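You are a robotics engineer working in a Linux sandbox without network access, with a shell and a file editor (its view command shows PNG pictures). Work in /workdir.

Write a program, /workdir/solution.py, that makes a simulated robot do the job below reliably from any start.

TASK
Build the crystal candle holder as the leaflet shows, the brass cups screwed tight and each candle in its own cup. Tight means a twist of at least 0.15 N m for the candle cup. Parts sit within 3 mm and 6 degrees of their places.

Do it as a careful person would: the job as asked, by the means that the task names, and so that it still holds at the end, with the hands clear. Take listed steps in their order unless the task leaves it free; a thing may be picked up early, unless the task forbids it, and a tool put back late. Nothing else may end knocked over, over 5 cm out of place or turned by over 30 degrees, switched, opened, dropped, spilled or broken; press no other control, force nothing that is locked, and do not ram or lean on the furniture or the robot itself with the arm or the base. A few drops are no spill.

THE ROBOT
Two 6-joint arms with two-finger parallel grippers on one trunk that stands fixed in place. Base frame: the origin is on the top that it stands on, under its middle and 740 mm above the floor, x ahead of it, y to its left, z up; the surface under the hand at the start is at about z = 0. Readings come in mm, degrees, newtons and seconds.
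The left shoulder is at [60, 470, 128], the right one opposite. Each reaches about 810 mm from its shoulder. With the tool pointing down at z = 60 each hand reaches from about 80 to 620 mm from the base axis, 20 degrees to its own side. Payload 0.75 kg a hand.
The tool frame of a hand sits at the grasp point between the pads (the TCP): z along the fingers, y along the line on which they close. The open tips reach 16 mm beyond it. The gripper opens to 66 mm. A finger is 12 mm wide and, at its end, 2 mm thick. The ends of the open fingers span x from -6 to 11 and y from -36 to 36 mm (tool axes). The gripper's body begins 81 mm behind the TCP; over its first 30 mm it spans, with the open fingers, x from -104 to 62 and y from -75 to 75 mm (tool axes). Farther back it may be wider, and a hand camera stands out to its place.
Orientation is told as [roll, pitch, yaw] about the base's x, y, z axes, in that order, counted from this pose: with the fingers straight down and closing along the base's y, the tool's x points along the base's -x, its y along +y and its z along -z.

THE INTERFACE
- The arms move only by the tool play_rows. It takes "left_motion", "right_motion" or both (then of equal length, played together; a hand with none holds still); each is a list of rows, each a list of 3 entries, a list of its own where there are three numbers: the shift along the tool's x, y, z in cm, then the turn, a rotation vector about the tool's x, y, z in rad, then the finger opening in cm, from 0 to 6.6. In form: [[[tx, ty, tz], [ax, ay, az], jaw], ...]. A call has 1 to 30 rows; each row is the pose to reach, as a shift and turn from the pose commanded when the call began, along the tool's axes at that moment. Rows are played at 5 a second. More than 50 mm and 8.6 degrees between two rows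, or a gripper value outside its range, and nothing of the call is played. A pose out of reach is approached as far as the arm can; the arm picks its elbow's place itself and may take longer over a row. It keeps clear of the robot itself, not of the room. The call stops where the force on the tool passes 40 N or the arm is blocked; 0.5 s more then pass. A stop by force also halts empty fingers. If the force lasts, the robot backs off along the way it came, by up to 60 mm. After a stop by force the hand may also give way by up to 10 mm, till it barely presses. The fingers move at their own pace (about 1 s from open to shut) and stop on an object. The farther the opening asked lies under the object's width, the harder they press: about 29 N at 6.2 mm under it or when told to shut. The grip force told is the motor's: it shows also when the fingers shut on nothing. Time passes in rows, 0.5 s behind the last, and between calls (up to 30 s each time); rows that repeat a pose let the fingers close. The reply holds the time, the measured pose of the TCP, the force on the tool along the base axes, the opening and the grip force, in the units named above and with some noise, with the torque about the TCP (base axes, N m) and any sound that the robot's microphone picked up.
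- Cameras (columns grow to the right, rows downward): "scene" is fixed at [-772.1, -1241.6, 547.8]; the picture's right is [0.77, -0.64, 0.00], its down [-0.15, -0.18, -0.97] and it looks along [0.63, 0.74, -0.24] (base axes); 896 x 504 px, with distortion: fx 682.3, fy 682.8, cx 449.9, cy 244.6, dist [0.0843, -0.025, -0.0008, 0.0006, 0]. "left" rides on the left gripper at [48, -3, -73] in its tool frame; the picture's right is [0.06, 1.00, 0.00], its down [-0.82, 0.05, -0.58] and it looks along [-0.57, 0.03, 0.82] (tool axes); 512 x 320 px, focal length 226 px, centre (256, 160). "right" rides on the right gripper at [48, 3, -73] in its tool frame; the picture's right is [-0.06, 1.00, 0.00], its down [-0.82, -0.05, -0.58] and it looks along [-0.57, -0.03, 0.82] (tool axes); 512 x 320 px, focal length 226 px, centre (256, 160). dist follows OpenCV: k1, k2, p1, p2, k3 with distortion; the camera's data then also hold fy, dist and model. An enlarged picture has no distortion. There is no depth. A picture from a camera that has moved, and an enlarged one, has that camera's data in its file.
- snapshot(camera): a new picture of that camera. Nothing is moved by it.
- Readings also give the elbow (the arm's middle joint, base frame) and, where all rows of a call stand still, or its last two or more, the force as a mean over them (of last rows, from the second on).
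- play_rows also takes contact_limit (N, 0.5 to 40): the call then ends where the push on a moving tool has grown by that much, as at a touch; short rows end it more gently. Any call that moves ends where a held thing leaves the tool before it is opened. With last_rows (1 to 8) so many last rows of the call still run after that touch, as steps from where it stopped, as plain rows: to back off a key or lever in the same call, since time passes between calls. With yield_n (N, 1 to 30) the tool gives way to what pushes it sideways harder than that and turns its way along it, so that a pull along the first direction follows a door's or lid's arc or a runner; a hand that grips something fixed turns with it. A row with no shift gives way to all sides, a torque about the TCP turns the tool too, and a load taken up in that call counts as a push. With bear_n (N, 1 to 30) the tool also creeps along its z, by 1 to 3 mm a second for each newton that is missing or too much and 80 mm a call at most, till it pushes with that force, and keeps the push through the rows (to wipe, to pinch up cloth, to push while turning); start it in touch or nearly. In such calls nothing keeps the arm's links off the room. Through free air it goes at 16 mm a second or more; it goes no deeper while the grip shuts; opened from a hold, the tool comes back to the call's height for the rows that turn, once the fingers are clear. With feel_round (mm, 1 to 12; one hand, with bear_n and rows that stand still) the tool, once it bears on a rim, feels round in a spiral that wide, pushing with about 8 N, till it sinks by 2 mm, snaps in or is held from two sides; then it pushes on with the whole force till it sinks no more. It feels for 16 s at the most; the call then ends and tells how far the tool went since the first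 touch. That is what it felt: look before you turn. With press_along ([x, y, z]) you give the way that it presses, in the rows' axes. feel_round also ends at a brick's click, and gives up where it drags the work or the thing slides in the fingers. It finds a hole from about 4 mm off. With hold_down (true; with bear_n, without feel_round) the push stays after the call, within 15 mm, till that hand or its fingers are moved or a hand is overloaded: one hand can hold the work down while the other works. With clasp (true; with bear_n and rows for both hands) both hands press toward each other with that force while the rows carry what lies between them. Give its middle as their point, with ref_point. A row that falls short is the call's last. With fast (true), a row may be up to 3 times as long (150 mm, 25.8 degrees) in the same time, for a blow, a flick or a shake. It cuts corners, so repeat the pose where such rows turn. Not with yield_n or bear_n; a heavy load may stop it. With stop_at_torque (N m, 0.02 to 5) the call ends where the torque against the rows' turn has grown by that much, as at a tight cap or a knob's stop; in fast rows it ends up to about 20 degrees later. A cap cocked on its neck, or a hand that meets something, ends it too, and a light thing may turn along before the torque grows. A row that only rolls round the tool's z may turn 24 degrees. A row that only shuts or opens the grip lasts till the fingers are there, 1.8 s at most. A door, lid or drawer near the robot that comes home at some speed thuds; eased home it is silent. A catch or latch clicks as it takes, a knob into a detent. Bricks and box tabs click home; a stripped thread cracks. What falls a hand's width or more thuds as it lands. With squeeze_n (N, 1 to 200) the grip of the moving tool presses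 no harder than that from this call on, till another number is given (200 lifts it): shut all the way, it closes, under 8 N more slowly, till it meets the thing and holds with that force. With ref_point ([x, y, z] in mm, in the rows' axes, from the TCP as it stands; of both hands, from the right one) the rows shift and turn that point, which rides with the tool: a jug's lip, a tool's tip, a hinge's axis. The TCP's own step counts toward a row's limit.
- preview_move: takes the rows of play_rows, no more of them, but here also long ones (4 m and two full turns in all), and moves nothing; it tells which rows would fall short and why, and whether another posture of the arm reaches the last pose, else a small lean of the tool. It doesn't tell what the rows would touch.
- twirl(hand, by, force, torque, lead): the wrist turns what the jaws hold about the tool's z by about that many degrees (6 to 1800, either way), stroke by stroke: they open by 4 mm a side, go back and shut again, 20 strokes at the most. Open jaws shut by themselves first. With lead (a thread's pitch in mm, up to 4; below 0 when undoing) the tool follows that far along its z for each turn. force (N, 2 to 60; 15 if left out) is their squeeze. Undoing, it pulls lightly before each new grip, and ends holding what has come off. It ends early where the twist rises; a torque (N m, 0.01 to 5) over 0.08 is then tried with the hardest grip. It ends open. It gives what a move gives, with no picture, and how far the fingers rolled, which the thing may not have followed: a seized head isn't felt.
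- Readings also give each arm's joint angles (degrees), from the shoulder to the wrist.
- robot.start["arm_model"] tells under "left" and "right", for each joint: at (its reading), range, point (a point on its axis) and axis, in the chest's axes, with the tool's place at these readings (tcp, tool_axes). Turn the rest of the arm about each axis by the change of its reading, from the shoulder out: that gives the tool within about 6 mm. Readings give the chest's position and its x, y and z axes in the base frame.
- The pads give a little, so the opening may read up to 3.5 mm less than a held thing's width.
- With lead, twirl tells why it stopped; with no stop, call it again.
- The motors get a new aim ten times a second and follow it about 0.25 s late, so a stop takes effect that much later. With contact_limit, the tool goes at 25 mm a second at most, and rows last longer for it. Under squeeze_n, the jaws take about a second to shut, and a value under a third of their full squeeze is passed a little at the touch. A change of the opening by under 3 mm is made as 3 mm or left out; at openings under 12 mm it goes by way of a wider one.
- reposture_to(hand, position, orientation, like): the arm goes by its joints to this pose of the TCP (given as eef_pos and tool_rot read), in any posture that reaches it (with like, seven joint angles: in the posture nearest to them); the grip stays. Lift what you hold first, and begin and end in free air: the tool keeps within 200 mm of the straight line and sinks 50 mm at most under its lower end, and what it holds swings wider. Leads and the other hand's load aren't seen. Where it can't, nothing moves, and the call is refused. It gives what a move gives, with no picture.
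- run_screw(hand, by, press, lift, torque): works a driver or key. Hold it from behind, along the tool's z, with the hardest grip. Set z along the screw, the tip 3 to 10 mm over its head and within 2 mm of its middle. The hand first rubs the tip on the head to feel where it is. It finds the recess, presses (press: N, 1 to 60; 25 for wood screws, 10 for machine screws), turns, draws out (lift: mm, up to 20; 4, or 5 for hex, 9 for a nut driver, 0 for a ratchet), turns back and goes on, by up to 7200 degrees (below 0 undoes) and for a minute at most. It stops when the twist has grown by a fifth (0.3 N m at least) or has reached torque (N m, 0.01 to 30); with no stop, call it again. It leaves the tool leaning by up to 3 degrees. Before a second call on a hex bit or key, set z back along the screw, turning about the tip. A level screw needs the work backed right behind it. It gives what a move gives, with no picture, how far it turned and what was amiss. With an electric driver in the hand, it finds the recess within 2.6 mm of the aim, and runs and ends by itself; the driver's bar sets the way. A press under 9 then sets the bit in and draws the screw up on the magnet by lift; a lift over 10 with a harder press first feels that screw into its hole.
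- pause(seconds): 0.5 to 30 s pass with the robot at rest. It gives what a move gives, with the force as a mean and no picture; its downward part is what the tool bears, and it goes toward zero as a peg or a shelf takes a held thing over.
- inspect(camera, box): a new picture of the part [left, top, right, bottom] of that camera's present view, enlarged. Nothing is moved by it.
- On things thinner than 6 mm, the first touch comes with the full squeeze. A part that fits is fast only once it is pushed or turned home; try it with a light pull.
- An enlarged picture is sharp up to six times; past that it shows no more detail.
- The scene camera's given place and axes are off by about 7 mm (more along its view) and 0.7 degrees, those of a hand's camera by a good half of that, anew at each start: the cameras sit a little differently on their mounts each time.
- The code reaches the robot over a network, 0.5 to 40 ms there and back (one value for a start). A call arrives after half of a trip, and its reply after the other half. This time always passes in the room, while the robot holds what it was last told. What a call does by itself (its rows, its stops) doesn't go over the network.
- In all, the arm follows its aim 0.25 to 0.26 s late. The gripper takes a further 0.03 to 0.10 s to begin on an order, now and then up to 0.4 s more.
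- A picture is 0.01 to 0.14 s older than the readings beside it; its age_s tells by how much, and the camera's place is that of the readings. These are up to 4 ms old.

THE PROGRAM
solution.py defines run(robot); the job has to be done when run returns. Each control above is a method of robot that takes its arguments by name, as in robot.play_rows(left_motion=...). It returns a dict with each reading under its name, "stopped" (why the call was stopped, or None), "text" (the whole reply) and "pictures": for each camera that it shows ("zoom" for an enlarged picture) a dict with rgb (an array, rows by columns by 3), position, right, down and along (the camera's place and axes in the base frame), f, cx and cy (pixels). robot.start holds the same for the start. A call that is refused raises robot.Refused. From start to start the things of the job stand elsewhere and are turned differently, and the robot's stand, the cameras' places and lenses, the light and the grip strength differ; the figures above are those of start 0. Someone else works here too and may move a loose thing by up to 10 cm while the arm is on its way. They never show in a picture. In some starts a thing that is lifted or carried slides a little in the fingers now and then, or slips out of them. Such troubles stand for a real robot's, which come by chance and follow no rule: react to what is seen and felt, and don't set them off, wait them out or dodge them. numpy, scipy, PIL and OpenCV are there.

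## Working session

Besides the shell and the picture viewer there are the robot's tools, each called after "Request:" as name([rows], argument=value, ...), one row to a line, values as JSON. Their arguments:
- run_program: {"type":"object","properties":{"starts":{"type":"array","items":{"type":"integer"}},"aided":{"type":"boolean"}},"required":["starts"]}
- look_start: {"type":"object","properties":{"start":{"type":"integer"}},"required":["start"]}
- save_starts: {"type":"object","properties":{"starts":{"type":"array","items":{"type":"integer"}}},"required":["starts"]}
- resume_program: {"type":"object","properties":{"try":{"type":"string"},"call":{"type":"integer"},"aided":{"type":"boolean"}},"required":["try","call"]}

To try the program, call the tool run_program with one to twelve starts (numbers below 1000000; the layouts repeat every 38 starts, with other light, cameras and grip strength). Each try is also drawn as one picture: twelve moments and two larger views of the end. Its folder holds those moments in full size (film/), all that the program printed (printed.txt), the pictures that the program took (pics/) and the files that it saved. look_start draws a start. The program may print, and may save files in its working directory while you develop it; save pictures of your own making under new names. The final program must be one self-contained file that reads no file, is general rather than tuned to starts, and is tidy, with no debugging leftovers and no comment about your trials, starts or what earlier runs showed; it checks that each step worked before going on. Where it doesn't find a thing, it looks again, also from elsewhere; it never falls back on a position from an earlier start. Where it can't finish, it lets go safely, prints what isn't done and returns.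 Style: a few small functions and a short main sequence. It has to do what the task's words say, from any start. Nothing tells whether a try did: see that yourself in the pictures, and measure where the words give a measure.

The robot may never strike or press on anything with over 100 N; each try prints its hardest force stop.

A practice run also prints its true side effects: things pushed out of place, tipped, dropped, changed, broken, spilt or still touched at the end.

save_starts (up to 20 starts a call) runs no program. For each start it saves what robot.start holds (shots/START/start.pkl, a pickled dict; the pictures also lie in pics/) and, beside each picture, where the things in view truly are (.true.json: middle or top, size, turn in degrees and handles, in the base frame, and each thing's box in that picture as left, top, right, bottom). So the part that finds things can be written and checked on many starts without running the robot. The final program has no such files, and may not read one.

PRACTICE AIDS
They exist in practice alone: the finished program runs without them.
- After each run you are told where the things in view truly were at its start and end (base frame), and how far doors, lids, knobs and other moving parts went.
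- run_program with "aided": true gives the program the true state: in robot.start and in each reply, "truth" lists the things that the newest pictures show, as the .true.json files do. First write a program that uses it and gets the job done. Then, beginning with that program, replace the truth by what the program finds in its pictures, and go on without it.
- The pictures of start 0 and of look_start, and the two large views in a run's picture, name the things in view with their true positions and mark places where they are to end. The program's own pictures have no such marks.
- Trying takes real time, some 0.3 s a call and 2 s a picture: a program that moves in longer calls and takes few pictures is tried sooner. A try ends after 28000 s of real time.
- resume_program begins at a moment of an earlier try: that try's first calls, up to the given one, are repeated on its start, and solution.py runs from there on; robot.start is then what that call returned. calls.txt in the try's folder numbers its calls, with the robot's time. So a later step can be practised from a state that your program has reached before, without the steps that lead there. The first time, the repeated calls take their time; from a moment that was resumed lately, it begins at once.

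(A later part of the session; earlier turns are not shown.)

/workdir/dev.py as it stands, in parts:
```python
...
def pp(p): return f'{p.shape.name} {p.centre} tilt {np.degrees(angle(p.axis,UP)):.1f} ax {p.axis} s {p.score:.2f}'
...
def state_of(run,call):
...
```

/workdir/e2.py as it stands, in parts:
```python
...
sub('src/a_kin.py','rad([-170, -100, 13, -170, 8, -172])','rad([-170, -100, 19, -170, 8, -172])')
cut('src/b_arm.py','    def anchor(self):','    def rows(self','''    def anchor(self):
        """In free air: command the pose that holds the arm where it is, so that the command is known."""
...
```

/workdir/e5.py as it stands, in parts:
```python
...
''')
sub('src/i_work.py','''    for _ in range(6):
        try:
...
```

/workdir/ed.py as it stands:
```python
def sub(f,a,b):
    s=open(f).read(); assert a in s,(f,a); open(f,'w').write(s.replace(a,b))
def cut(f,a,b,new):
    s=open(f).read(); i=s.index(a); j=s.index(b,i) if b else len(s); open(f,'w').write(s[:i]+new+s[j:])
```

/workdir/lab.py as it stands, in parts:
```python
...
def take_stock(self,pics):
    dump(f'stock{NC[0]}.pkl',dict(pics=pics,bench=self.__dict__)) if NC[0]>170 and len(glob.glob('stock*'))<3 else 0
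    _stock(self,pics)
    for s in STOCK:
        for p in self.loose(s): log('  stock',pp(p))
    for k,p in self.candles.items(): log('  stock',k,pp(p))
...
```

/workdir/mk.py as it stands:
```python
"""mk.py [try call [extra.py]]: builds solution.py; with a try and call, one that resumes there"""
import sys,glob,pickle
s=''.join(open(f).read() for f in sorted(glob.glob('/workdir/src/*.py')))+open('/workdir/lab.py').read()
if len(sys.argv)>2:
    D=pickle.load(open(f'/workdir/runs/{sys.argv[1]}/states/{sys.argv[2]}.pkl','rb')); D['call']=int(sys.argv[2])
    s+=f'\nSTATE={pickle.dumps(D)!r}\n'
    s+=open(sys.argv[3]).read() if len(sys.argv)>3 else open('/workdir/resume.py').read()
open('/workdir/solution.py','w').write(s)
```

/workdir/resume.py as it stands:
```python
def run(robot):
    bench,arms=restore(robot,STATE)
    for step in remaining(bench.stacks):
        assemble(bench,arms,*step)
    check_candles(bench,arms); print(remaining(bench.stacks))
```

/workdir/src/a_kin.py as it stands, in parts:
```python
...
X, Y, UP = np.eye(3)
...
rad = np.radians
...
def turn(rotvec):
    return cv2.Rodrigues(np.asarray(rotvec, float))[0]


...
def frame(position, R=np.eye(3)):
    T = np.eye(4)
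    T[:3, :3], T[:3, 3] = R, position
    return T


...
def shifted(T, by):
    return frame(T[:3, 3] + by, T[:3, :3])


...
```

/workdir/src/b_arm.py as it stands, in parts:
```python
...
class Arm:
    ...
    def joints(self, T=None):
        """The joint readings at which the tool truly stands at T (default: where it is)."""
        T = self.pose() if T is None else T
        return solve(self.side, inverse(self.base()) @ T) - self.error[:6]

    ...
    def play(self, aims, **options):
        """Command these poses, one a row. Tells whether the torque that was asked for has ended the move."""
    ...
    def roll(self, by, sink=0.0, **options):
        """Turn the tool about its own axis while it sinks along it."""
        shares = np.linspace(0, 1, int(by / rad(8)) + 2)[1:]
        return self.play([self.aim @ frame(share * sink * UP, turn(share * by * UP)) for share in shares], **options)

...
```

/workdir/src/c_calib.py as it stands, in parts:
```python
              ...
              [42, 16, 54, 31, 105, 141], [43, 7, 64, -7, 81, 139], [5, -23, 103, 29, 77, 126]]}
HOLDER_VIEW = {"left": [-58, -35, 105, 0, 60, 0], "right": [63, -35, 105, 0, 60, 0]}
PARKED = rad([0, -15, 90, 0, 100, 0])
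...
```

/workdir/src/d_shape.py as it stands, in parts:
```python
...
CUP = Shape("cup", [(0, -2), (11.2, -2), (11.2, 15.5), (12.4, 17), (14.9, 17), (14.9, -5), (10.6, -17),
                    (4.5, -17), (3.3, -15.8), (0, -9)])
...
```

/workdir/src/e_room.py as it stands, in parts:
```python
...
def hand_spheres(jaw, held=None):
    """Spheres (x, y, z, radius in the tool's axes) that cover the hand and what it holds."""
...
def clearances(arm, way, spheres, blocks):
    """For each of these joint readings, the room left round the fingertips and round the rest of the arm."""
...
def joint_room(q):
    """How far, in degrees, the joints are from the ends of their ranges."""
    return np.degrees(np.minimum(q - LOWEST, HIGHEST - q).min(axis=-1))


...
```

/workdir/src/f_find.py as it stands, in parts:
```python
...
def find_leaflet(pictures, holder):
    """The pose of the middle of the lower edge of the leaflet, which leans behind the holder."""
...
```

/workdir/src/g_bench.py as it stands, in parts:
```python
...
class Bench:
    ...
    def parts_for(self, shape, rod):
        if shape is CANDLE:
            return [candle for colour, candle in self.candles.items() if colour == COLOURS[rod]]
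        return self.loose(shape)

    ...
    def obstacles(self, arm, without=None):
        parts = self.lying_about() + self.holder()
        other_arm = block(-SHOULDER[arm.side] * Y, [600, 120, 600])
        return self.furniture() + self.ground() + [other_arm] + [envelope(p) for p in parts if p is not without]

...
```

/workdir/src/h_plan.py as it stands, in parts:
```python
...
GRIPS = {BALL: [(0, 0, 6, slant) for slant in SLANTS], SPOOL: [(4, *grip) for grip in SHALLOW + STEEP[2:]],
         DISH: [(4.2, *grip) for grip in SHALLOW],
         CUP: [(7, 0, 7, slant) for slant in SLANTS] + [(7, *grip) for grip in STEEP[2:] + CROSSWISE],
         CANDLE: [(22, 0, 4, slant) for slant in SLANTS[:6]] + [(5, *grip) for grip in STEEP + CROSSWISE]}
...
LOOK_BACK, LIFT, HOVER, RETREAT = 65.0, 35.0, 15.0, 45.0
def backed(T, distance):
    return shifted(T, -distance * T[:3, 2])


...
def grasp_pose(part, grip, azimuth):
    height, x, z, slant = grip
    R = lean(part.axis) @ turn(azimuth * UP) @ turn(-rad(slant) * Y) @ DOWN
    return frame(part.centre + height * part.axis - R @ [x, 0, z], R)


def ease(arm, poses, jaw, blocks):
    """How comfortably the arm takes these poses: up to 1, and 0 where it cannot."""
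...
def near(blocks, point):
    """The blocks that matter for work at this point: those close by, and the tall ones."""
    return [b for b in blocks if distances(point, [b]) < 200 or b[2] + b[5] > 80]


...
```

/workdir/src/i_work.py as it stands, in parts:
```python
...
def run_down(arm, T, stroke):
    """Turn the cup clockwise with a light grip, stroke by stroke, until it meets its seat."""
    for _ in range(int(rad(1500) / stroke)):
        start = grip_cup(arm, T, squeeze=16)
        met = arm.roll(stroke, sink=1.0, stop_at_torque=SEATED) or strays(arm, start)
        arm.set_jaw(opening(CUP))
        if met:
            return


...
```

View /workdir/v/m.png

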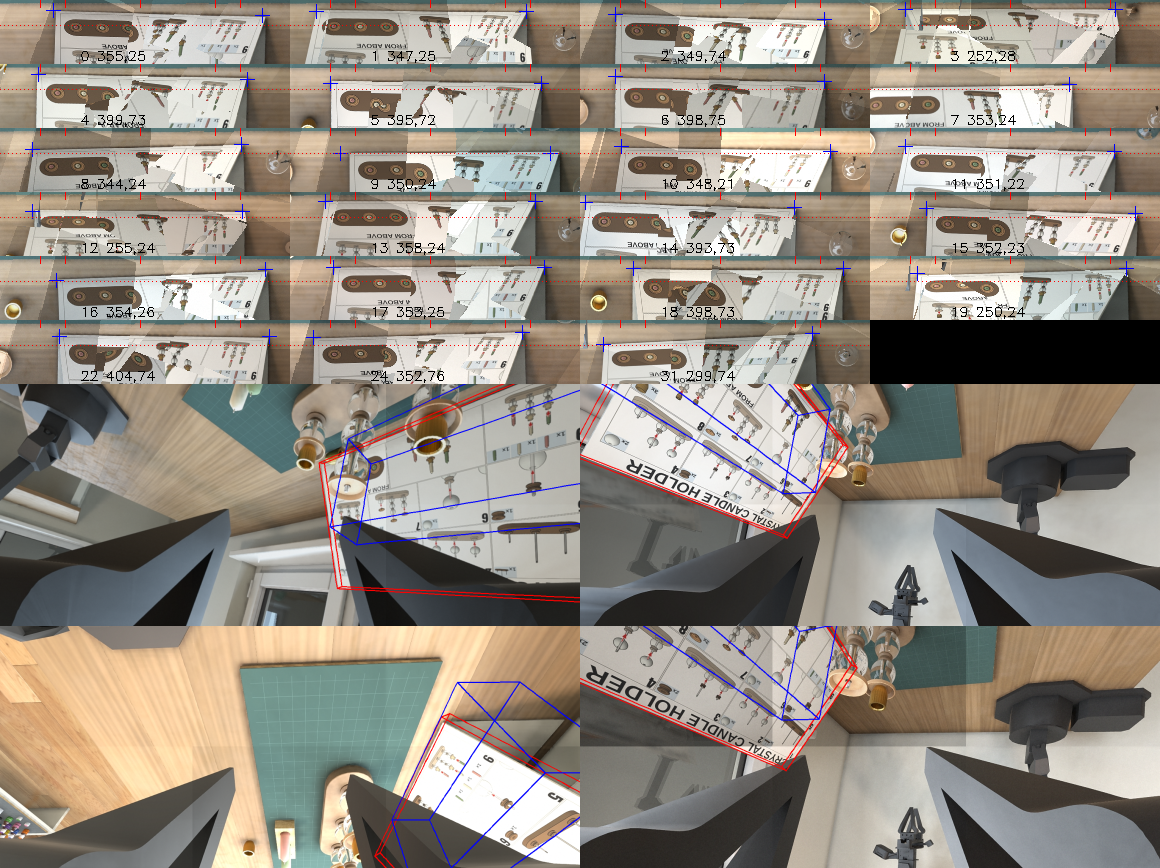

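```bash
cd /workdir && python - <<'E'
from ed import *
sub('src/c_calib.py','[-58, -35, 105, 0, 60, 0]','[-58, -22, 95, 0, 62, 0]')
sub('src/b_arm.py','''        """Turn the tool about its own axis while it sinks along it."""
        shares = np.linspace(0, 1, int(by / rad(8)) + 2)[1:]
        return self.play([self.aim @ frame(share * sink * UP, turn(share * by * UP)) for share in shares], **options)''','''        """Turn the tool about its own axis, with its command sunk along it so that it bears down."""
        steps = np.linspace(0, by, int(by / rad(8)) + 2)[1:]
        return self.play([self.aim @ frame(sink * UP, turn(step * UP)) for step in steps], **options)''')
sub('src/i_work.py','sink=1.0','sink=5.0')
E
cat > t3.py <<'E'
from dev import *
B,pics=state_of('runs/033_start119/stock1169.pkl',0); _,arms=state_of('033_start119',725)
B.leaflet=find_leaflet(pics,B.origin); B.setbacks=0; B.take_stock(pics); print(B.leaflet[:3,3])
p=B.parts_for(CUP,'tall')[0]; print(pp(p))
for a in arms:
  blocks=near(B.obstacles(a,without=p),p.centre)
  for grip in GRIPS[CUP][6:]:
    for az in rad([0,180]):
        T=grasp_pose(p,grip,az)
        if T[2,2]<-.5:
            poses=[backed(T, LOOK_BACK), backed(T, 30), backed(T, 12), T, shifted(T, LIFT * UP)]
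            way=np.array([a.joints(T) for T in poses]); print(a.side,grip,np.degrees(way[3]).round(),joint_room(way).min().round(),[r.round() for r in clearances(a,way,hand_spheres(44),blocks)][1], round(ease(a,poses,44,blocks),2))
E
python t3.py
```

```text
[522.96  83.68   0.  ]
cup [503.8  -74.44  14.97] tilt 90.0 ax [0.2  0.98 0.  ] s 0.31
left (7, 0, 7, 45) [ -40.   76.   11.  -39.   71. -114.] -8.0 [-18. -23. -24. -28. -27.] 0.0
left (7, 0, 7, 55) [ -42.   74.   11.  -29.   75. -119.] -8.0 [  1. -22. -32. -36. -16.] 0.0
left (7, 4.5, 11, -45) [-40.  75.  11. -39.  71.  66.] -8.0 [-15. -22. -23. -28. -24.] 0.0
left (7, 4.5, 11, -55) [-43.  73.  11. -29.  76.  60.] -8.0 [  5. -18. -28. -35. -12.] 0.0
left (7, 0, 10, 75) [ -47.   71.   11.  -11.   87. -127.] -8.0 [ -0.  -9. -22. -30. -10.] 0.0
left (7, 2, 9.5, -75) [-47.  71.  11. -11.  87.  53.] -8.0 [  0.  -9. -23. -31.  -9.] 0.0
left (7, 2, 9.5, 90) [ -51.   71.   11.    1.   96. -130.] -8.0 [ -2. -12. -25. -32. -10.] 0.0
left (7, 2, 9.5, -90) [-51.  71.  11.   1.  96.  50.] -8.0 [-12. -12. -25. -31.  -9.] 0.0
left (7, 2, 9.5, 105) [ -54.   72.   11.   13.  105. -130.] -8.0 [-21. -16. -25. -27. -14.] 0.0
left (7, 2, 9.5, -105) [-54.  72.  11.  13. 104.  49.] -8.0 [-22. -16. -23. -25. -14.] 0.0
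right (7, 0, 7, 45) [ 46.  76.  11. -19. 130. -42.] -9.0 [ -3. -10. -18. -15.   2.] 0.0
right (7, 0, 7, 55) [ 45.  74.  11. -13. 124. -39.] -8.0 [ 8. -2. -1. -2.  6.] 0.0
right (7, 4.5, 11, -45) [ 46.  75.  11. -19. 131. 138.] -10.0 [-17. -18. -10.  -8.  -8.] 0.0
right (7, 4.5, 11, -55) [ 45.  73.  11. -13. 124. 140.] -8.0 [-10.  -8. -15. -13.  -1.] 0.0
right (7, 0, 10, 75) [ 42.  71.  11.  -1. 110. -37.] -8.0 [15.  3.  1. -6.  8.] 0.0
right (7, 2, 9.5, -75) [ 42.  71.  11.  -1. 110. 143.] -8.0 [13.  4.  2. -5.  9.] 0.0
right (7, 2, 9.5, 90) [ 39.  69.  11.   8.  99. -38.] -8.0 [35. 14.  4. -3. 17.] 0.0
right (7, 2, 9.5, -90) [ 39.  69.  11.   8.  99. 142.] -8.0 [34. 13.  3. -4. 16.] 0.0
right (7, 2, 9.5, 105) [ 36.  50.  51.  19.  68. -44.] 18.0 [29. 10.  1. -6. 12.] 0.0
right (7, 2, 9.5, -105) [ 36.  49.  53.  19.  67. 135.] 19.0 [29. 10.  1. -5. 12.] 0.0
```

```bash
cd /workdir && python mk.py && python -c "import ast;ast.parse(open('solution.py').read())" && rm -rf runs/00* runs/01[0-8]*/pics runs/02*/pics
```

```text
(no output)
```

Request:
run_program(starts=[152,153,157,158,159,164])

```text
start 152: the program ran to its end; ended at 1185 s after 1035 calls; force stops 0; side effects: none; picture: runs/035_start152/film.png
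truly, at the start (base frame, mm): crystal ball middle [378.0, 244.0, 28.0], turned 121.0 degrees; spool spacer middle [167.0, 204.0, 12.0], turned -165.0 degrees; crystal ball middle [91.0, 61.0, 19.0], turned -144.0 degrees; drip dish middle [273.0, -185.0, 16.0], turned -32.0 degrees; green candle middle [220.0, -57.0, 59.0], turned -90.0 degrees; crystal ball middle [236.0, 424.0, 19.0], turned -102.0 degrees; spool spacer middle [207.0, 141.0, 16.0], turned -25.0 degrees; crystal ball middle [109.0, 229.0, 19.0], turned 178.0 degrees; spool spacer middle [363.0, 337.0, 16.0], turned 49.0 degrees; crystal ball middle [87.0, 342.0, 19.0], turned -40.0 degrees; drip dish middle [256.0, -278.0, 16.0], turned 173.0 degrees; cream candle middle [220.0, -102.0, 59.0], turned -90.0 degrees; crystal ball middle [433.0, 376.0, 19.0], turned -125.0 degrees; drip dish middle [359.0, -174.0, 16.0], turned -83.0 degrees; pink candle middle [220.0, -12.0, 59.0], turned -90.0 degrees; candle cup middle [104.0, -140.0, 17.0], turned -51.0 degrees
truly, at the end (base frame, mm): crystal ball middle [349.0, 27.0, 62.0], turned 91.0 degrees; crystal ball middle [350.0, 126.0, 62.0], turned 21.0 degrees; green candle middle [349.0, 126.0, 201.0], turned 15.0 degrees; crystal ball middle [350.0, 126.0, 114.0], turned 168.0 degrees; crystal ball middle [349.0, 27.0, 114.0], turned -33.0 degrees; spool spacer middle [349.0, 126.0, 88.0], turned 63.0 degrees; drip dish middle [350.0, 126.0, 140.0], turned -144.0 degrees; crystal ball middle [350.0, -74.0, 62.0], turned -62.0 degrees; drip dish middle [351.0, -74.0, 88.0], turned 96.0 degrees; pink candle middle [350.0, -74.0, 149.0], turned 158.0 degrees; candle cup middle [350.0, -74.0, 106.0], turned 84.0 degrees; candle cup middle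 [350.0, 126.0, 158.0], turned -124.0 degrees

start 153: the program ran to its end; ended at 1837 s after 1984 calls; force stops 2, the hardest at 40 N; side effects: ch base tipped; picture: runs/035_start153/film.png
truly, at the start (base frame, mm): crystal ball middle [55.0, 173.0, 19.0], turned 112.0 degrees; spool spacer middle [271.0, 75.0, 16.0], turned 57.0 degrees; crystal ball middle [206.0, 282.0, 28.0], turned -75.0 degrees; drip dish middle [306.0, -297.0, 13.0], turned -178.0 degrees; green candle middle [220.0, -57.0, 59.0], turned -90.0 degrees; crystal ball middle [374.0, 390.0, 19.0], turned 140.0 degrees; spool spacer middle [333.0, -160.0, 16.0], turned -48.0 degrees; crystal ball middle [290.0, 266.0, 28.0], turned -46.0 degrees; spool spacer middle [247.0, 174.0, 16.0], turned -108.0 degrees; crystal ball middle [116.0, 318.0, 19.0], turned 21.0 degrees; drip dish middle [26.0, -127.0, 7.0], turned 124.0 degrees; cream candle middle [220.0, -102.0, 59.0], turned -90.0 degrees; crystal ball middle [512.0, 297.0, 19.0], turned 0.0 degrees; drip dish middle [441.0, -340.0, 7.0], turned 143.0 degrees; pink candle middle [220.0, -12.0, 59.0], turned -90.0 degrees; candle cup middle [274.0, -182.0, 26.0], turned 113.0 degrees
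truly, at the end (base frame, mm): crystal ball middle [474.0, 210.0, 110.0], turned -15.0 degrees; spool spacer middle [413.0, 263.0, 45.0], turned 155.0 degrees; crystal ball middle [498.0, 255.0, 103.0], turned -136.0 degrees; drip dish middle [536.0, 322.0, 92.0], turned -37.0 degrees; green candle middle [219.0, -56.0, 59.0], turned -90.0 degrees; crystal ball middle [523.0, 300.0, 96.0], turned 155.0 degrees; spool spacer middle [511.0, 277.0, 99.0], turned 138.0 degrees; crystal ball middle [401.0, 240.0, 50.0], turned 162.0 degrees; spool spacer middle [486.0, 232.0, 106.0], turned -38.0 degrees; crystal ball middle [547.0, 179.0, 172.0], turned 127.0 degrees; drip dish middle [437.0, 308.0, 39.0], turned -23.0 degrees; cream candle middle [219.0, -101.0, 59.0], turned -90.0 degrees; crystal ball middle [425.0, 285.0, 42.0], turned 152.0 degrees; drip dish middle [558.0, 202.0, 168.0], turned 147.0 degrees; pink candle middle [219.0, -11.0, 59.0], turned -90.0 degrees; candle cup middle [568.0, 217.0, 165.0], turned 63.0 degrees
the cup is not in its place
the left arm was stopped: stopped in row 4 (left hand): the force on the tool passed its limit at 40 N (the readings are from after the stop); the commanded pose is now the measured one
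the left arm was stopped: stopped in row 10 (left hand): the force on the tool passed its limit at 40 N (the readings are from after the stop); the commanded pose is now the measured one
a cup is not where it was seen
a cup is not where it was seen
no cup is within reach
a cup is not where it was seen
no cup is within reach
the cup could not be put on the tall rod
Not done: cup on the tall rod, candle on the short rod, candle on the medium rod, candle on the tall rod

start 157: the program ran to its end; ended at 1621 s after 1588 calls; force stops 0; side effects: none; picture: runs/035_start157/film.png
truly, at the start (base frame, mm): crystal ball middle [463.0, 264.0, 28.0], turned 111.0 degrees; spool spacer middle [124.0, 17.0, 7.0], turned -34.0 degrees; crystal ball middle [108.0, 122.0, 19.0], turned -103.0 degrees; drip dish middle [79.0, -81.0, 7.0], turned -133.0 degrees; green candle middle [270.0, -7.0, 59.0], turned -90.0 degrees; crystal ball middle [90.0, 314.0, 19.0], turned -172.0 degrees; spool spacer middle [287.0, 120.0, 16.0], turned 78.0 degrees; crystal ball middle [262.0, 461.0, 19.0], turned -160.0 degrees; spool spacer middle [395.0, 280.0, 16.0], turned 145.0 degrees; crystal ball middle [379.0, 344.0, 28.0], turned -36.0 degrees; drip dish middle [327.0, -147.0, 16.0], turned -173.0 degrees; cream candle middle [270.0, -52.0, 59.0], turned -90.0 degrees; crystal ball middle [408.0, 463.0, 19.0], turned 26.0 degrees; drip dish middle [450.0, -130.0, 16.0], turned -90.0 degrees; pink candle middle [270.0, 38.0, 59.0], turned -90.0 degrees; candle cup middle [608.0, -167.0, 17.0], turned -43.0 degrees
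truly, at the end (base frame, mm): crystal ball middle [401.0, 75.0, 114.0], turned 172.0 degrees; spool spacer middle [400.0, 76.0, 140.0], turned -169.0 degrees; crystal ball middle [400.0, -24.0, 62.0], turned 151.0 degrees; drip dish middle [401.0, 75.0, 192.0], turned 17.0 degrees; green candle middle [401.0, 175.0, 201.0], turned 15.0 degrees; crystal ball middle [401.0, 75.0, 166.0], turned 126.0 degrees; spool spacer middle [401.0, 75.0, 88.0], turned 77.0 degrees; crystal ball middle [401.0, 175.0, 62.0], turned 35.0 degrees; spool spacer middle [401.0, 175.0, 88.0], turned 27.0 degrees; crystal ball middle [400.0, 76.0, 62.0], turned -81.0 degrees; drip dish middle [401.0, -25.0, 88.0], turned -53.0 degrees; cream candle middle [401.0, 75.0, 253.0], turned -105.0 degrees; crystal ball middle [401.0, 175.0, 114.0], turned 10.0 degrees; drip dish middle [401.0, 175.0, 140.0], turned -31.0 degrees; pink candle middle [401.0, -25.0, 149.0], turned -90.0 degrees; candle cup middle [401.0, 75.0, 210.0], turned -32.0 degrees
the cup is not in its place
the cup is not in its place

start 158: the program ran to its end; ended at 1537 s after 1467 calls; force stops 0; side effects: none; picture: runs/035_start158/film.png
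truly, at the start (base frame, mm): crystal ball middle [564.0, 343.0, 19.0], turned -177.0 degrees; spool spacer middle [363.0, 366.0, 16.0], turned -9.0 degrees; crystal ball middle [312.0, 220.0, 28.0], turned -95.0 degrees; drip dish middle [117.0, -108.0, 7.0], turned -42.0 degrees; green candle middle [270.0, -7.0, 59.0], turned -90.0 degrees; crystal ball middle [489.0, 479.0, 19.0], turned -66.0 degrees; spool spacer middle [147.0, 174.0, 7.0], turned -48.0 degrees; crystal ball middle [140.0, 309.0, 19.0], turned 34.0 degrees; spool spacer middle [271.0, 155.0, 16.0], turned 119.0 degrees; crystal ball middle [404.0, 460.0, 19.0], turned -13.0 degrees; drip dish middle [365.0, -130.0, 16.0], turned -90.0 degrees; cream candle middle [270.0, -52.0, 59.0], turned -90.0 degrees; crystal ball middle [406.0, 286.0, 28.0], turned -177.0 degrees; drip dish middle [580.0, -215.0, 7.0], turned -101.0 degrees; pink candle middle [270.0, 38.0, 59.0], turned -90.0 degrees; candle cup middle [104.0, 36.0, 17.0], turned -18.0 degrees
truly, at the end (base frame, mm): crystal ball middle [401.0, 175.0, 62.0], turned -147.0 degrees; spool spacer middle [400.0, 74.0, 140.0], turned -1.0 degrees; crystal ball middle [400.0, -25.0, 62.0], turned -125.0 degrees; drip dish middle [401.0, 75.0, 192.0], turned 33.0 degrees; green candle middle [401.0, 175.0, 201.0], turned 15.0 degrees; crystal ball middle [400.0, 75.0, 114.0], turned 159.0 degrees; spool spacer middle [402.0, 175.0, 88.0], turned 132.0 degrees; crystal ball middle [401.0, 75.0, 166.0], turned -177.0 degrees; spool spacer middle [401.0, 75.0, 88.0], turned 164.0 degrees; crystal ball middle [401.0, 175.0, 114.0], turned -28.0 degrees; drip dish middle [401.0, 175.0, 140.0], turned -31.0 degrees; cream candle middle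 [401.0, 75.0, 253.0], turned -104.0 degrees; crystal ball middle [401.0, 76.0, 62.0], turned -116.0 degrees; drip dish middle [401.0, -24.0, 88.0], turned -57.0 degrees; pink candle middle [400.0, -25.0, 149.0], turned -90.0 degrees; candle cup middle [401.0, 175.0, 158.0], turned 39.0 degrees
a dish is not where it was seen
the cup is not in its place

start 159: the program ran to its end; ended at 1539 s after 1460 calls; force stops 0; side effects: none; picture: runs/035_start159/film.png
truly, at the start (base frame, mm): crystal ball middle [580.0, 244.0, 19.0], turned 74.0 degrees; spool spacer middle [361.0, -238.0, 16.0], turned 174.0 degrees; crystal ball middle [397.0, 245.0, 28.0], turned 117.0 degrees; drip dish middle [79.0, -133.0, 7.0], turned -80.0 degrees; green candle middle [220.0, -57.0, 59.0], turned -90.0 degrees; crystal ball middle [107.0, 71.0, 19.0], turned 63.0 degrees; spool spacer middle [319.0, 201.0, 16.0], turned 107.0 degrees; crystal ball middle [298.0, 408.0, 19.0], turned -150.0 degrees; spool spacer middle [87.0, 220.0, 7.0], turned 49.0 degrees; crystal ball middle [216.0, 399.0, 19.0], turned -14.0 degrees; drip dish middle [315.0, -180.0, 16.0], turned -90.0 degrees; cream candle middle [220.0, -102.0, 59.0], turned -90.0 degrees; crystal ball middle [540.0, 325.0, 19.0], turned -103.0 degrees; drip dish middle [400.0, -180.0, 16.0], turned -90.0 degrees; pink candle middle [220.0, -12.0, 59.0], turned -90.0 degrees; candle cup middle [255.0, -184.0, 26.0], turned -92.0 degrees
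truly, at the end (base frame, mm): crystal ball middle [351.0, 125.0, 62.0], turned 58.0 degrees; spool spacer middle [351.0, 25.0, 140.0], turned -81.0 degrees; crystal ball middle [351.0, -74.0, 62.0], turned 69.0 degrees; drip dish middle [351.0, 126.0, 140.0], turned 40.0 degrees; green candle middle [351.0, 126.0, 201.0], turned 15.0 degrees; crystal ball middle [351.0, 25.0, 62.0], turned 78.0 degrees; spool spacer middle [352.0, 125.0, 88.0], turned 131.0 degrees; crystal ball middle [351.0, 26.0, 114.0], turned -30.0 degrees; spool spacer middle [351.0, 26.0, 88.0], turned 64.0 degrees; crystal ball middle [352.0, 125.0, 114.0], turned 136.0 degrees; drip dish middle [351.0, -75.0, 88.0], turned 15.0 degrees; crystal ball middle [351.0, 25.0, 166.0], turned -135.0 degrees; drip dish middle [351.0, 25.0, 192.0], turned 30.0 degrees; pink candle middle [351.0, -75.0, 149.0], turned 165.0 degrees; candle cup middle [351.0, 125.0, 158.0], turned -109.0 degrees; candle cup middle [351.0, 25.0, 210.0], turned 116.0 degrees
a ball is not where it was seen
the left arm was stopped: stopped in row 4 (left hand): the held thing left the tool; the commanded pose is now the measured one

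start 164: the program ran to its end; ended at 1220 s after 1019 calls; force stops 0; side effects: none; picture: runs/035_start164/film.png
truly, at the start (base frame, mm): crystal ball middle [80.0, 291.0, 28.0], turned 115.0 degrees; spool spacer middle [186.0, 406.0, 7.0], turned -160.0 degrees; crystal ball middle [-19.0, 266.0, 19.0], turned 98.0 degrees; drip dish middle [-30.0, -163.0, 7.0], turned -104.0 degrees; green candle middle [120.0, -57.0, 59.0], turned -90.0 degrees; crystal ball middle [303.0, 368.0, 19.0], turned -110.0 degrees; spool spacer middle [192.0, 261.0, 16.0], turned -161.0 degrees; crystal ball middle [124.0, 201.0, 28.0], turned -67.0 degrees; spool spacer middle [449.0, 329.0, 7.0], turned 117.0 degrees; crystal ball middle [3.0, 115.0, 19.0], turned 111.0 degrees; drip dish middle [123.0, 107.0, 16.0], turned -107.0 degrees; cream candle middle [120.0, -102.0, 59.0], turned -90.0 degrees; crystal ball middle [290.0, 230.0, 28.0], turned -90.0 degrees; drip dish middle [235.0, -190.0, 16.0], turned 72.0 degrees; pink candle middle [120.0, -12.0, 59.0], turned -90.0 degrees; candle cup middle [475.0, -234.0, 17.0], turned -27.0 degrees
truly, at the end (base frame, mm): crystal ball middle [250.0, 25.0, 166.0], turned 85.0 degrees; spool spacer middle [250.0, 124.0, 88.0], turned -130.0 degrees; crystal ball middle [250.0, 125.0, 62.0], turned 116.0 degrees; drip dish middle [251.0, -75.0, 88.0], turned 150.0 degrees; green candle middle [250.0, 124.0, 201.0], turned 15.0 degrees; crystal ball middle [250.0, 125.0, 114.0], turned 148.0 degrees; spool spacer middle [251.0, 25.0, 88.0], turned -41.0 degrees; crystal ball middle [250.0, 25.0, 114.0], turned -116.0 degrees; spool spacer middle [250.0, 24.0, 140.0], turned 26.0 degrees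; crystal ball middle [250.0, 24.0, 62.0], turned -23.0 degrees; drip dish middle [250.0, 125.0, 140.0], turned 73.0 degrees; cream candle middle [250.0, 25.0, 253.0], turned 0.0 degrees; crystal ball middle [251.0, -76.0, 62.0], turned -150.0 degrees; drip dish middle [251.0, 25.0, 192.0], turned -153.0 degrees; pink candle middle [250.0, -75.0, 149.0], turned 165.0 degrees; candle cup middle [250.0, 25.0, 210.0], turned -152.0 degrees
```

```bash
cd /workdir; ls; ls runs | tail -20; cat tr.sh; cat lg.sh; wc -l src/*.py
```

```text
benches
body.py
body2.py
dev.py
e1.py
e2.py
e3.py
e4.py
e5.py
ed.py
exp.py
ih.py
iht.py
kin.py
lab.py
lf.py
lg.sh
mem.py
mk.py
montage.py
o0.txt
o1.txt
off1.py
off2.py
off3.py
one.py
pics
plan_views.py
resume.py
runs
shots
solution.py
src
src_bak028
src_old1
st.py
start0
t.py
t1.py
t2.py
t3.py
t4.py
t5.py
t6.py
t7.py
t8.py
tr.sh
v
vh.py
x.py
032_start80
033_start114
033_start115
033_start119
033_start120
033_start121
033_start123
033_start124
033_start126
033_start129
033_start130
033_start131
033_start132
034_start119
035_start152
035_start153
035_start157
035_start158
035_start159
035_start164
#!/bin/bash
# tr.sh run [before]: the troubles of a run with what led to them
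grep -v '^    ' runs/$1/log.txt | grep -v "stock\|holder\|^RECOVER\|^errors\|^rods" | grep -B${2:-5} '!!' | sed 's/ ax \[0\. 0\. 1\.\]//; s/  */ /g' | uniq | cut -c1-${3:-150}
#!/bin/bash
# lg.sh run from-pattern count
grep -v preview /workdir/runs/$1/log.txt | sed -n "/$2/,\$p" | python -c "
import sys,re
out=[]
for l in sys.stdin:
    l=l.rstrip()
    if l.strip().startswith('err'): out[-1]+=' '+l.strip().split(' trim')[0]
    else: out.append(l)
for l in out: print(re.sub(r' +',' ',l).replace('play_rows ','').replace('[ ','[').replace('. ',' ').replace('.]',']')[:${4:-260}])
" | head -${3:-60}
  125 src/a_kin.py
  258 src/b_arm.py
  114 src/c_calib.py
  185 src/d_shape.py
   92 src/e_room.py
  230 src/f_find.py
  124 src/g_bench.py
  136 src/h_plan.py
  396 src/i_work.py
 1660 total
```

```bash
cd /workdir; cat src/i_work.py
```

```text
# ---------------------------------------------------------------- handling the parts

class Replan(Trouble):
    """A part lies otherwise than was thought."""


def travel(bench, arm, goal):
    """Go to these joint readings, clear of everything."""
    for route in itertools.islice(routes(arm, goal, hand_spheres(arm.jaw, arm.held), bench.obstacles(arm)), 12):
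        if arm.may_go(spaced(route)):
            return arm.follow(route[1:])
    raise Trouble(f"the {arm.side} arm has no free way")


def park(bench, arms, but=None):
    for arm in arms:
        if arm is not but and np.abs(arm.joints() - PARKED).max() > rad(3):
            travel(bench, arm, PARKED)


def choose(bench, arms, parts, goal):
    """A plan that the robot accepts, with the route to its first look."""
    for plan, margin in candidates(bench, arms, parts, goal):
        arm = plan.arm
        park(bench, arms, but=arm)
        arm.jaw, look = opening(goal.shape), backed(plan.pose, LOOK_BACK)
        T = shifted(plan.pose, margin * unit((SHOULDER[arm.side] - plan.part.centre) * [1, 1, 0]))
        for route in itertools.islice(routes(arm, arm.joints(look), hand_spheres(OPEN), bench.obstacles(arm)), 1):
            if arm.may_go(spaced(route), arm.line(look, T) + arm.line(T, shifted(T, (LIFT + 10) * UP))):
                return plan, route
    raise Trouble(f"no {goal.shape.name} is within reach")


def holds(arm):
    return arm.held is not None and -7 < arm.width() - 2 * arm.held.shape.radius < 2.5


def locate(bench, part, pictures):
    """The part as these close pictures show it."""
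    seen = refit(part, pictures, 2)
    if part.shape is not CANDLE or part.axis[2] < 1:
        seen = max(seen, examine([part.shape], part.centre[:2], bench.mat, pictures, reach=10, step=0.7), key=merit)
    if agreement([seen], pictures[-1:], np.zeros((1, 6)), 0.1)[0] < 0.16:
        bench.empty.append(part.centre)
        raise Trouble(f"a {part.shape.name} is not where it was seen")
    bench.replace(part, seen)
    alike = abs(seen.axis @ part.axis) if part.shape in SYMMETRIC else seen.axis @ part.axis
    if norm(seen.centre - part.centre) > 6 or alike < np.cos(rad(12)):
        raise Replan
    return seen


def take(bench, plan, route):
    """Look at the part on the way in, grip it and lift it."""
    arm, part, T, pictures = plan.arm, plan.part, plan.pose, []
    arm.follow(route[1:])
    for back in (LOOK_BACK, 25):
        arm.settle(backed(T, back), within=4, step=15)
        pictures.append(arm.look_at(part.centre, max(part.shape.radius + 20, part.shape.top + 8)))
        seen = locate(bench, part, pictures)
        R = swing(part.axis * np.sign(part.axis @ seen.axis), seen.axis)
        T, part = frame(seen.centre + R @ (T[:3, 3] - part.centre), R @ T[:3, :3]), seen
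    arm.settle(T, within=1.0)
    arm.set_jaw(0, squeeze_n=200)
    arm.held = part.moved(inverse(arm.pose()))
    arm.held.centre[1] = 0
    if part.shape in SYMMETRIC and arm.held.axis[2] > 0:
        arm.held.axis = -arm.held.axis
    if not holds(arm):
        raise Trouble(f"the {arm.side} hand has missed the {part.shape.name}")
    bench.replace(part, None)
    arm.straight(shifted(T, LIFT * UP), step=10)


def look_in_hand(arm):
    """Note where the part now sits between the fingers, in which it may have slid or turned."""
    if not holds(arm):
        raise Trouble(f"the {arm.side} hand has lost its part")
    shape = arm.held.shape
    picture = arm.look_at(apply(arm.pose(), arm.held.centre), max(shape.radius, shape.top) + 15)
    picture.clear = picture.seamless > 0
    R, expected = picture.tool[:3, :3].T, arm.held.moved(picture.tool)
    spread = np.block([[R * [[2], [0.5], [2]], np.zeros((3, 3))], [np.zeros((2, 3)), R[:2] * [[0.015], [0.05]]]])

    def best_of(*offsets):
        guesses = [arm.held.nudged([x, 0, z, 0, tilt, 0]).moved(picture.tool) for x, z, tilt in itertools.product(*offsets)]
        return max((fit([guess], [picture], spread, outermost if shape is BALL else agreement)[0] for guess in guesses), key=worth)

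    def worth(part):
        return part.score - 0.006 * norm(part.centre - expected.centre) - 0.2 * angle(part.axis, expected.axis)

    best = best_of((-4, 0, 4), (-4, 0, 4), (-0.2, 0, 0.2))
    if best.score < 0.36 or norm(best.centre - expected.centre) > 4:
        best = max(best, best_of(range(-12, 13, 4), range(-8, 21, 4), (-0.4, -0.2, 0, 0.2, 0.4)), key=worth)
    arm.held = best.moved(inverse(picture.tool))


def let_go(arm, shape):
    """Open the fingers and back away."""
    arm.set_jaw(opening(shape))
    arm.held = None
    arm.straight(arm.eased(backed(arm.pose(), RETREAT)), step=10)


def seated(goal, pictures, within=2.5):
    """The part as the pictures show it at its goal, or None if it is not there."""
    if goal.shape is CANDLE:
        seen, within = fit_part(goal, pictures, freedom(1, 0.02)), 6
    else:
        seen = fit_part(goal, pictures, freedom([1, 1, 2], 0.03))
    off = seen.centre - goal.centre
    plain = seen.score > (0.25 if len(pictures) == 1 else 0.19)
    return seen if plain and norm(off[:2]) < 4.5 and abs(off[2]) < within else None


def check_seat(arm, goal, within=2.5):
    seen = seated(goal, [arm.look_at(goal.centre, max(goal.shape.radius, goal.shape.top) + 15)], within)
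    if seen is None:
        raise Trouble(f"the {goal.shape.name} is not in its place")
    return seen


def offset(arm, goal):
    """How far beside and how far above its goal the held part is."""
    off = apply(arm.pose(), arm.held.centre) - goal.centre
    return norm(off[:2]), off[2]


def above(arm, goal, azimuth, height):
    """The tool pose that has the held part at this height above its goal."""
    return shifted(holding(arm.held, goal, azimuth), height * UP)


def line_up(bench, arm, goal):
    """Bring the held part just over the rod's tip, the cup or the free spot. Returns the hand's azimuth."""
    entry = bench.entry(goal)
    for _ in range(3):
        comfort, azimuth = way_to_put(bench, arm, arm.held, goal)
        if not comfort:
            break
        hover = arm.eased(above(arm, goal, azimuth, entry + HOVER))
        travel(bench, arm, arm.joints(hover))
        look_in_hand(arm)
        if gap(hover, arm.eased(above(arm, goal, azimuth, entry + HOVER)))[1] < rad(6):
            arm.settle(arm.eased(above(arm, goal, azimuth, entry + 7)), within=1.5, step=4)
            arm.settle(above(arm, goal, azimuth, entry + 2), within=0.8, step=3)
            return azimuth
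    raise Trouble(f"the {goal.shape.name} sits badly in the hand")


def thread(arm, goal, azimuth, entry):
    """Start the held part onto its rod or into its cup; where it meets a rim, feel for the hole."""
    deepest = min(8, entry + 1)
    for depth in (1, 4, deepest):
        arm.straight(above(arm, goal, azimuth, entry - depth), step=2)
    if offset(arm, goal)[1] > entry - deepest / 2:
        arm.call("play_rows", **arm.rows([arm.aim]), bear_n=4, feel_round=5, press_along=(-UP @ arm.aim[:3, :3]).tolist())
        arm.anchor()
    beside, height = offset(arm, goal)
    if beside > 5 or height > entry - deepest / 2 or not holds(arm):
        raise Trouble(f"the {goal.shape.name} does not go on")


def put(bench, arm, goal):
    """Bring the held part down to its goal (on a rod, in a cup or on the bench) and let go."""
    azimuth = line_up(bench, arm, goal)
    if bench.entry(goal):
        thread(arm, goal, azimuth, bench.entry(goal))
    down = shifted(arm.pose(), -(offset(arm, goal)[1] + 1) * UP)
    for _ in range(4):
        arm.straight(down, step=7)
        if offset(arm, goal)[1] < 1:
            break
    if offset(arm, goal)[0] > 7:
        raise Trouble(f"the {goal.shape.name} has come down beside its place")
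    let_go(arm, goal.shape)


def bring(bench, arms, goal, rod):
    """Bring a part to the goal, by way of a free spot where it cannot be done in one go."""
    for _ in range(5):
        plan, route = choose(bench, arms, bench.parts_for(goal.shape, rod), goal)
        try:
            take(bench, plan, route)
        except Replan:
            continue
        put(bench, plan.arm, plan.goal)
        seen = check_seat(plan.arm, plan.goal)
        if plan.goal is goal:
            return
        bench.add(seen, rod)
    raise Trouble(f"no {goal.shape.name} could be taken")


# ---------------------------------------------------------------- screwing the cups

SEATED, TIGHT = 0.12, 0.27  # N m; the latter as read, with the wrist's own friction in it


def grip_cup(arm, T, squeeze):
    arm.follow([arm.joints(T)])
    arm.settle(T, within=1.2, step=4)
    arm.set_jaw(0, squeeze_n=squeeze)
    if abs(arm.width() - 2 * CUP.radius) > 3:
        raise Trouble("the fingers have missed the cup")
    return arm.pose()


def strays(arm, start):
    """Fingers that slip on a seated cup roll the hand off to the side."""
    return norm((arm.pose() - start)[:2, 3]) > 4


def run_down(arm, T, stroke):
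    """Turn the cup clockwise with a light grip, stroke by stroke, until it meets its seat."""
    for _ in range(int(rad(1500) / stroke)):
        start = grip_cup(arm, T, squeeze=16)
        met = arm.roll(stroke, sink=5.0, stop_at_torque=SEATED) or strays(arm, start)
        arm.set_jaw(opening(CUP))
        if met:
            return


def tighten(arm, T):
    """Turn the cup in small steps with the full grip. Tells whether the twist has risen to tight."""
    start = grip_cup(arm, T, squeeze=200)
    for _ in range(14):
        arm.roll(rad(3))
        twist = arm.get("wrist_torque")[2]
        if twist > TIGHT or strays(arm, start):
            break
    arm.set_jaw(opening(CUP))
    return twist > TIGHT


def screw(bench, arms, rod):
    """Screw the cup that rests on this rod down and tight."""
    cup = bench.stacks[rod][-1]
    (comfort, T, stroke), arm = max(((way_to_screw(bench, arm, cup), arm) for arm in arms), key=lambda way: way[0][0])
    if not comfort:
        raise Trouble(f"no hand can turn the {rod} cup")
    park(bench, arms, but=arm)
    arm.jaw = opening(CUP)
    travel(bench, arm, arm.joints(arm.eased(backed(T, 32))))
    T = shifted(T, (check_seat(arm, cup, within=6).centre - cup.centre) * [1, 1, 0])
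    arm.settle(arm.eased(backed(T, 24)), within=2)
    for _ in range(5):
        run_down(arm, T, stroke)
        if tighten(arm, T):
            let_go(arm, CUP)
            return check_seat(arm, cup, within=1.8)
    let_go(arm, CUP)
    raise Trouble(f"the {rod} cup does not get tight")


# ---------------------------------------------------------------- looking over the bench, and mishaps

def survey(arm, postures, go, scatter):
    """Pictures from these postures high over the bench; with a scatter, from other places each time."""
    views = []
    for posture in postures:
        try:
            go(np.minimum(rad(posture + np.random.uniform(-scatter, scatter, 6) * [1, 0.3, 0.3, 1, 1, 3]), HIGHEST - 0.1))
            views.append(arm.look_around())
        except Trouble as trouble:
            print(trouble)
    go(PARKED)
    return views


def get_to_know(arms):
    """Raise the hands, calibrate the arms and find everything on the bench."""
    for arm in arms:
        arm.anchor()
        arm.follow([arm.joints() + rad([0, -25, 25, 0, 0, 0]) * (arm.joints()[2] < rad(50))])
        arm.straight(shifted(arm.pose(), UP * max(0, 280 - arm.pose()[2, 3])))
        arm.follow([PARKED])
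    for scatter in (0, 3, 3):
        try:
            views = [survey(arm, SURVEY[arm.side], lambda q: arm.follow([q]), scatter) for arm in arms]
            for arm, pictures in zip(arms, views):
                calibrate(arm, pictures)
            align(arms, sum(views, []))
            return Bench(sum(views, []))
        except Trouble as trouble:
            print(trouble)
    raise Trouble("the things on the bench could not be found")


def set_aside(bench, arm, rod):
    """Lift the held part off the rod that it may be on, and put it on a free spot, as upright as can be."""
    rise = bench.entry(arm.held.moved(arm.pose())) + HOVER
    with contextlib.suppress(Trouble):
        arm.straight(arm.eased(shifted(arm.pose(), max(rise, 0) * UP)), step=7)
    look_in_hand(arm)
    for tilt in (0, 20, 90, 45):
        for spot in bench.free_spots(arm.held.shape, tilt)[:40]:
            if way_to_put(bench, arm, arm.held, spot)[0] > 0.2:
                put(bench, arm, spot)
                return bench.add(spot, rod)
    raise Trouble(f"there is no place to put the {arm.held.shape.name} down")


def recover(bench, arms, rod):
    """Empty the hands and look over the bench again. Returns the new pictures."""
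    for _ in range(3):
        try:
            for arm in arms:
                arm.anchor()
                if holds(arm):
                    set_aside(bench, arm, rod)
                elif arm.jaw == 0:
                    let_go(arm, arm.held.shape if arm.held else CUP)
            park(bench, arms)
            pictures = sum((survey(arm, SURVEY[arm.side] + [HOLDER_VIEW[arm.side]], functools.partial(travel, bench, arm), 6)
                            for arm in arms), [])
            bench.follow_holder(pictures)
            return pictures
        except Trouble as trouble:
            print(trouble)
    raise Trouble("the hands could not be cleared")


def give_up(bench, arms):
    """Lower what a hand still holds until it rests on something, let go, and take the hands away."""
    for arm in arms:
        with contextlib.suppress(Trouble):
            if holds(arm):
                arm.straight(shifted(arm.pose(), -apply(arm.pose(), arm.held.centre)[2] * UP), step=8, contact_limit=10)
        with contextlib.suppress(Trouble):
            if arm.jaw == 0:
                let_go(arm, BALL)
            park(bench, [arm])


# ---------------------------------------------------------------- the job

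STEPS = [(BALL, "tall"), (BALL, "medium"), (BALL, "short"), (SPOOL, "tall"), (SPOOL, "medium"), (BALL, "tall"),
         (BALL, "medium"), (SPOOL, "tall"), (BALL, "tall"), (DISH, "tall"), (DISH, "medium"), (DISH, "short"),
         (CUP, "short"), (CUP, "medium"), (CUP, "tall"), (CANDLE, "short"), (CANDLE, "medium"), (CANDLE, "tall")]


def assemble(bench, arms, shape, rod):
    """Put the next part on this rod, and screw it tight if it is a cup."""
    stack, below, loose = bench.stacks[rod], list(bench.stacks[rod]), THREAD * (shape is CUP)
    for bench.setbacks in range(6):
        try:
            for arm in arms:
                arm.anchor()
            if stack == below:
                bring(bench, arms, bench.seat(shape, rod, raised=loose), rod)
                stack.append(bench.seat(shape, rod))
            if shape is CUP:
                screw(bench, arms, rod)
            return
        except Trouble as trouble:
            print(trouble)
        pictures = recover(bench, arms, rod)
        stack[:] = below
        if seated(bench.seat(shape, rod, raised=loose / 2), pictures, within=2.5 + loose / 2):
            stack.append(bench.seat(shape, rod))
        bench.take_stock(pictures)
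    raise Trouble(f"the {shape.name} could not be put on the {rod} rod")


def remaining(stacks):
    """The steps that are still to be done."""
    return [(shape, rod) for n, (shape, rod) in enumerate(STEPS) if sum(r == rod for _, r in STEPS[:n]) >= len(stacks[rod])]


def check_candles(bench, arms):
    """Look over the finished holder, and note a candle that has not stayed in its cup."""
    pictures = recover(bench, arms, None)
    for stack in bench.stacks.values():
        if not seated(stack[-1], pictures):
            stack.pop()
            bench.take_stock(pictures)


def run(robot):
    arms, bench = [Arm(robot, side) for side in SHOULDER], None
    try:
        bench = get_to_know(arms)
        for _ in range(3):
            for shape, rod in remaining(bench.stacks):
                assemble(bench, arms, shape, rod)
            check_candles(bench, arms)
            if not remaining(bench.stacks):
                return
    except Trouble as trouble:
        print(trouble)
    if bench:
        give_up(bench, arms)
    print("Not done:", ", ".join(f"{shape.name} on the {rod} rod" for shape, rod in (remaining(bench.stacks) if bench else STEPS)))
```

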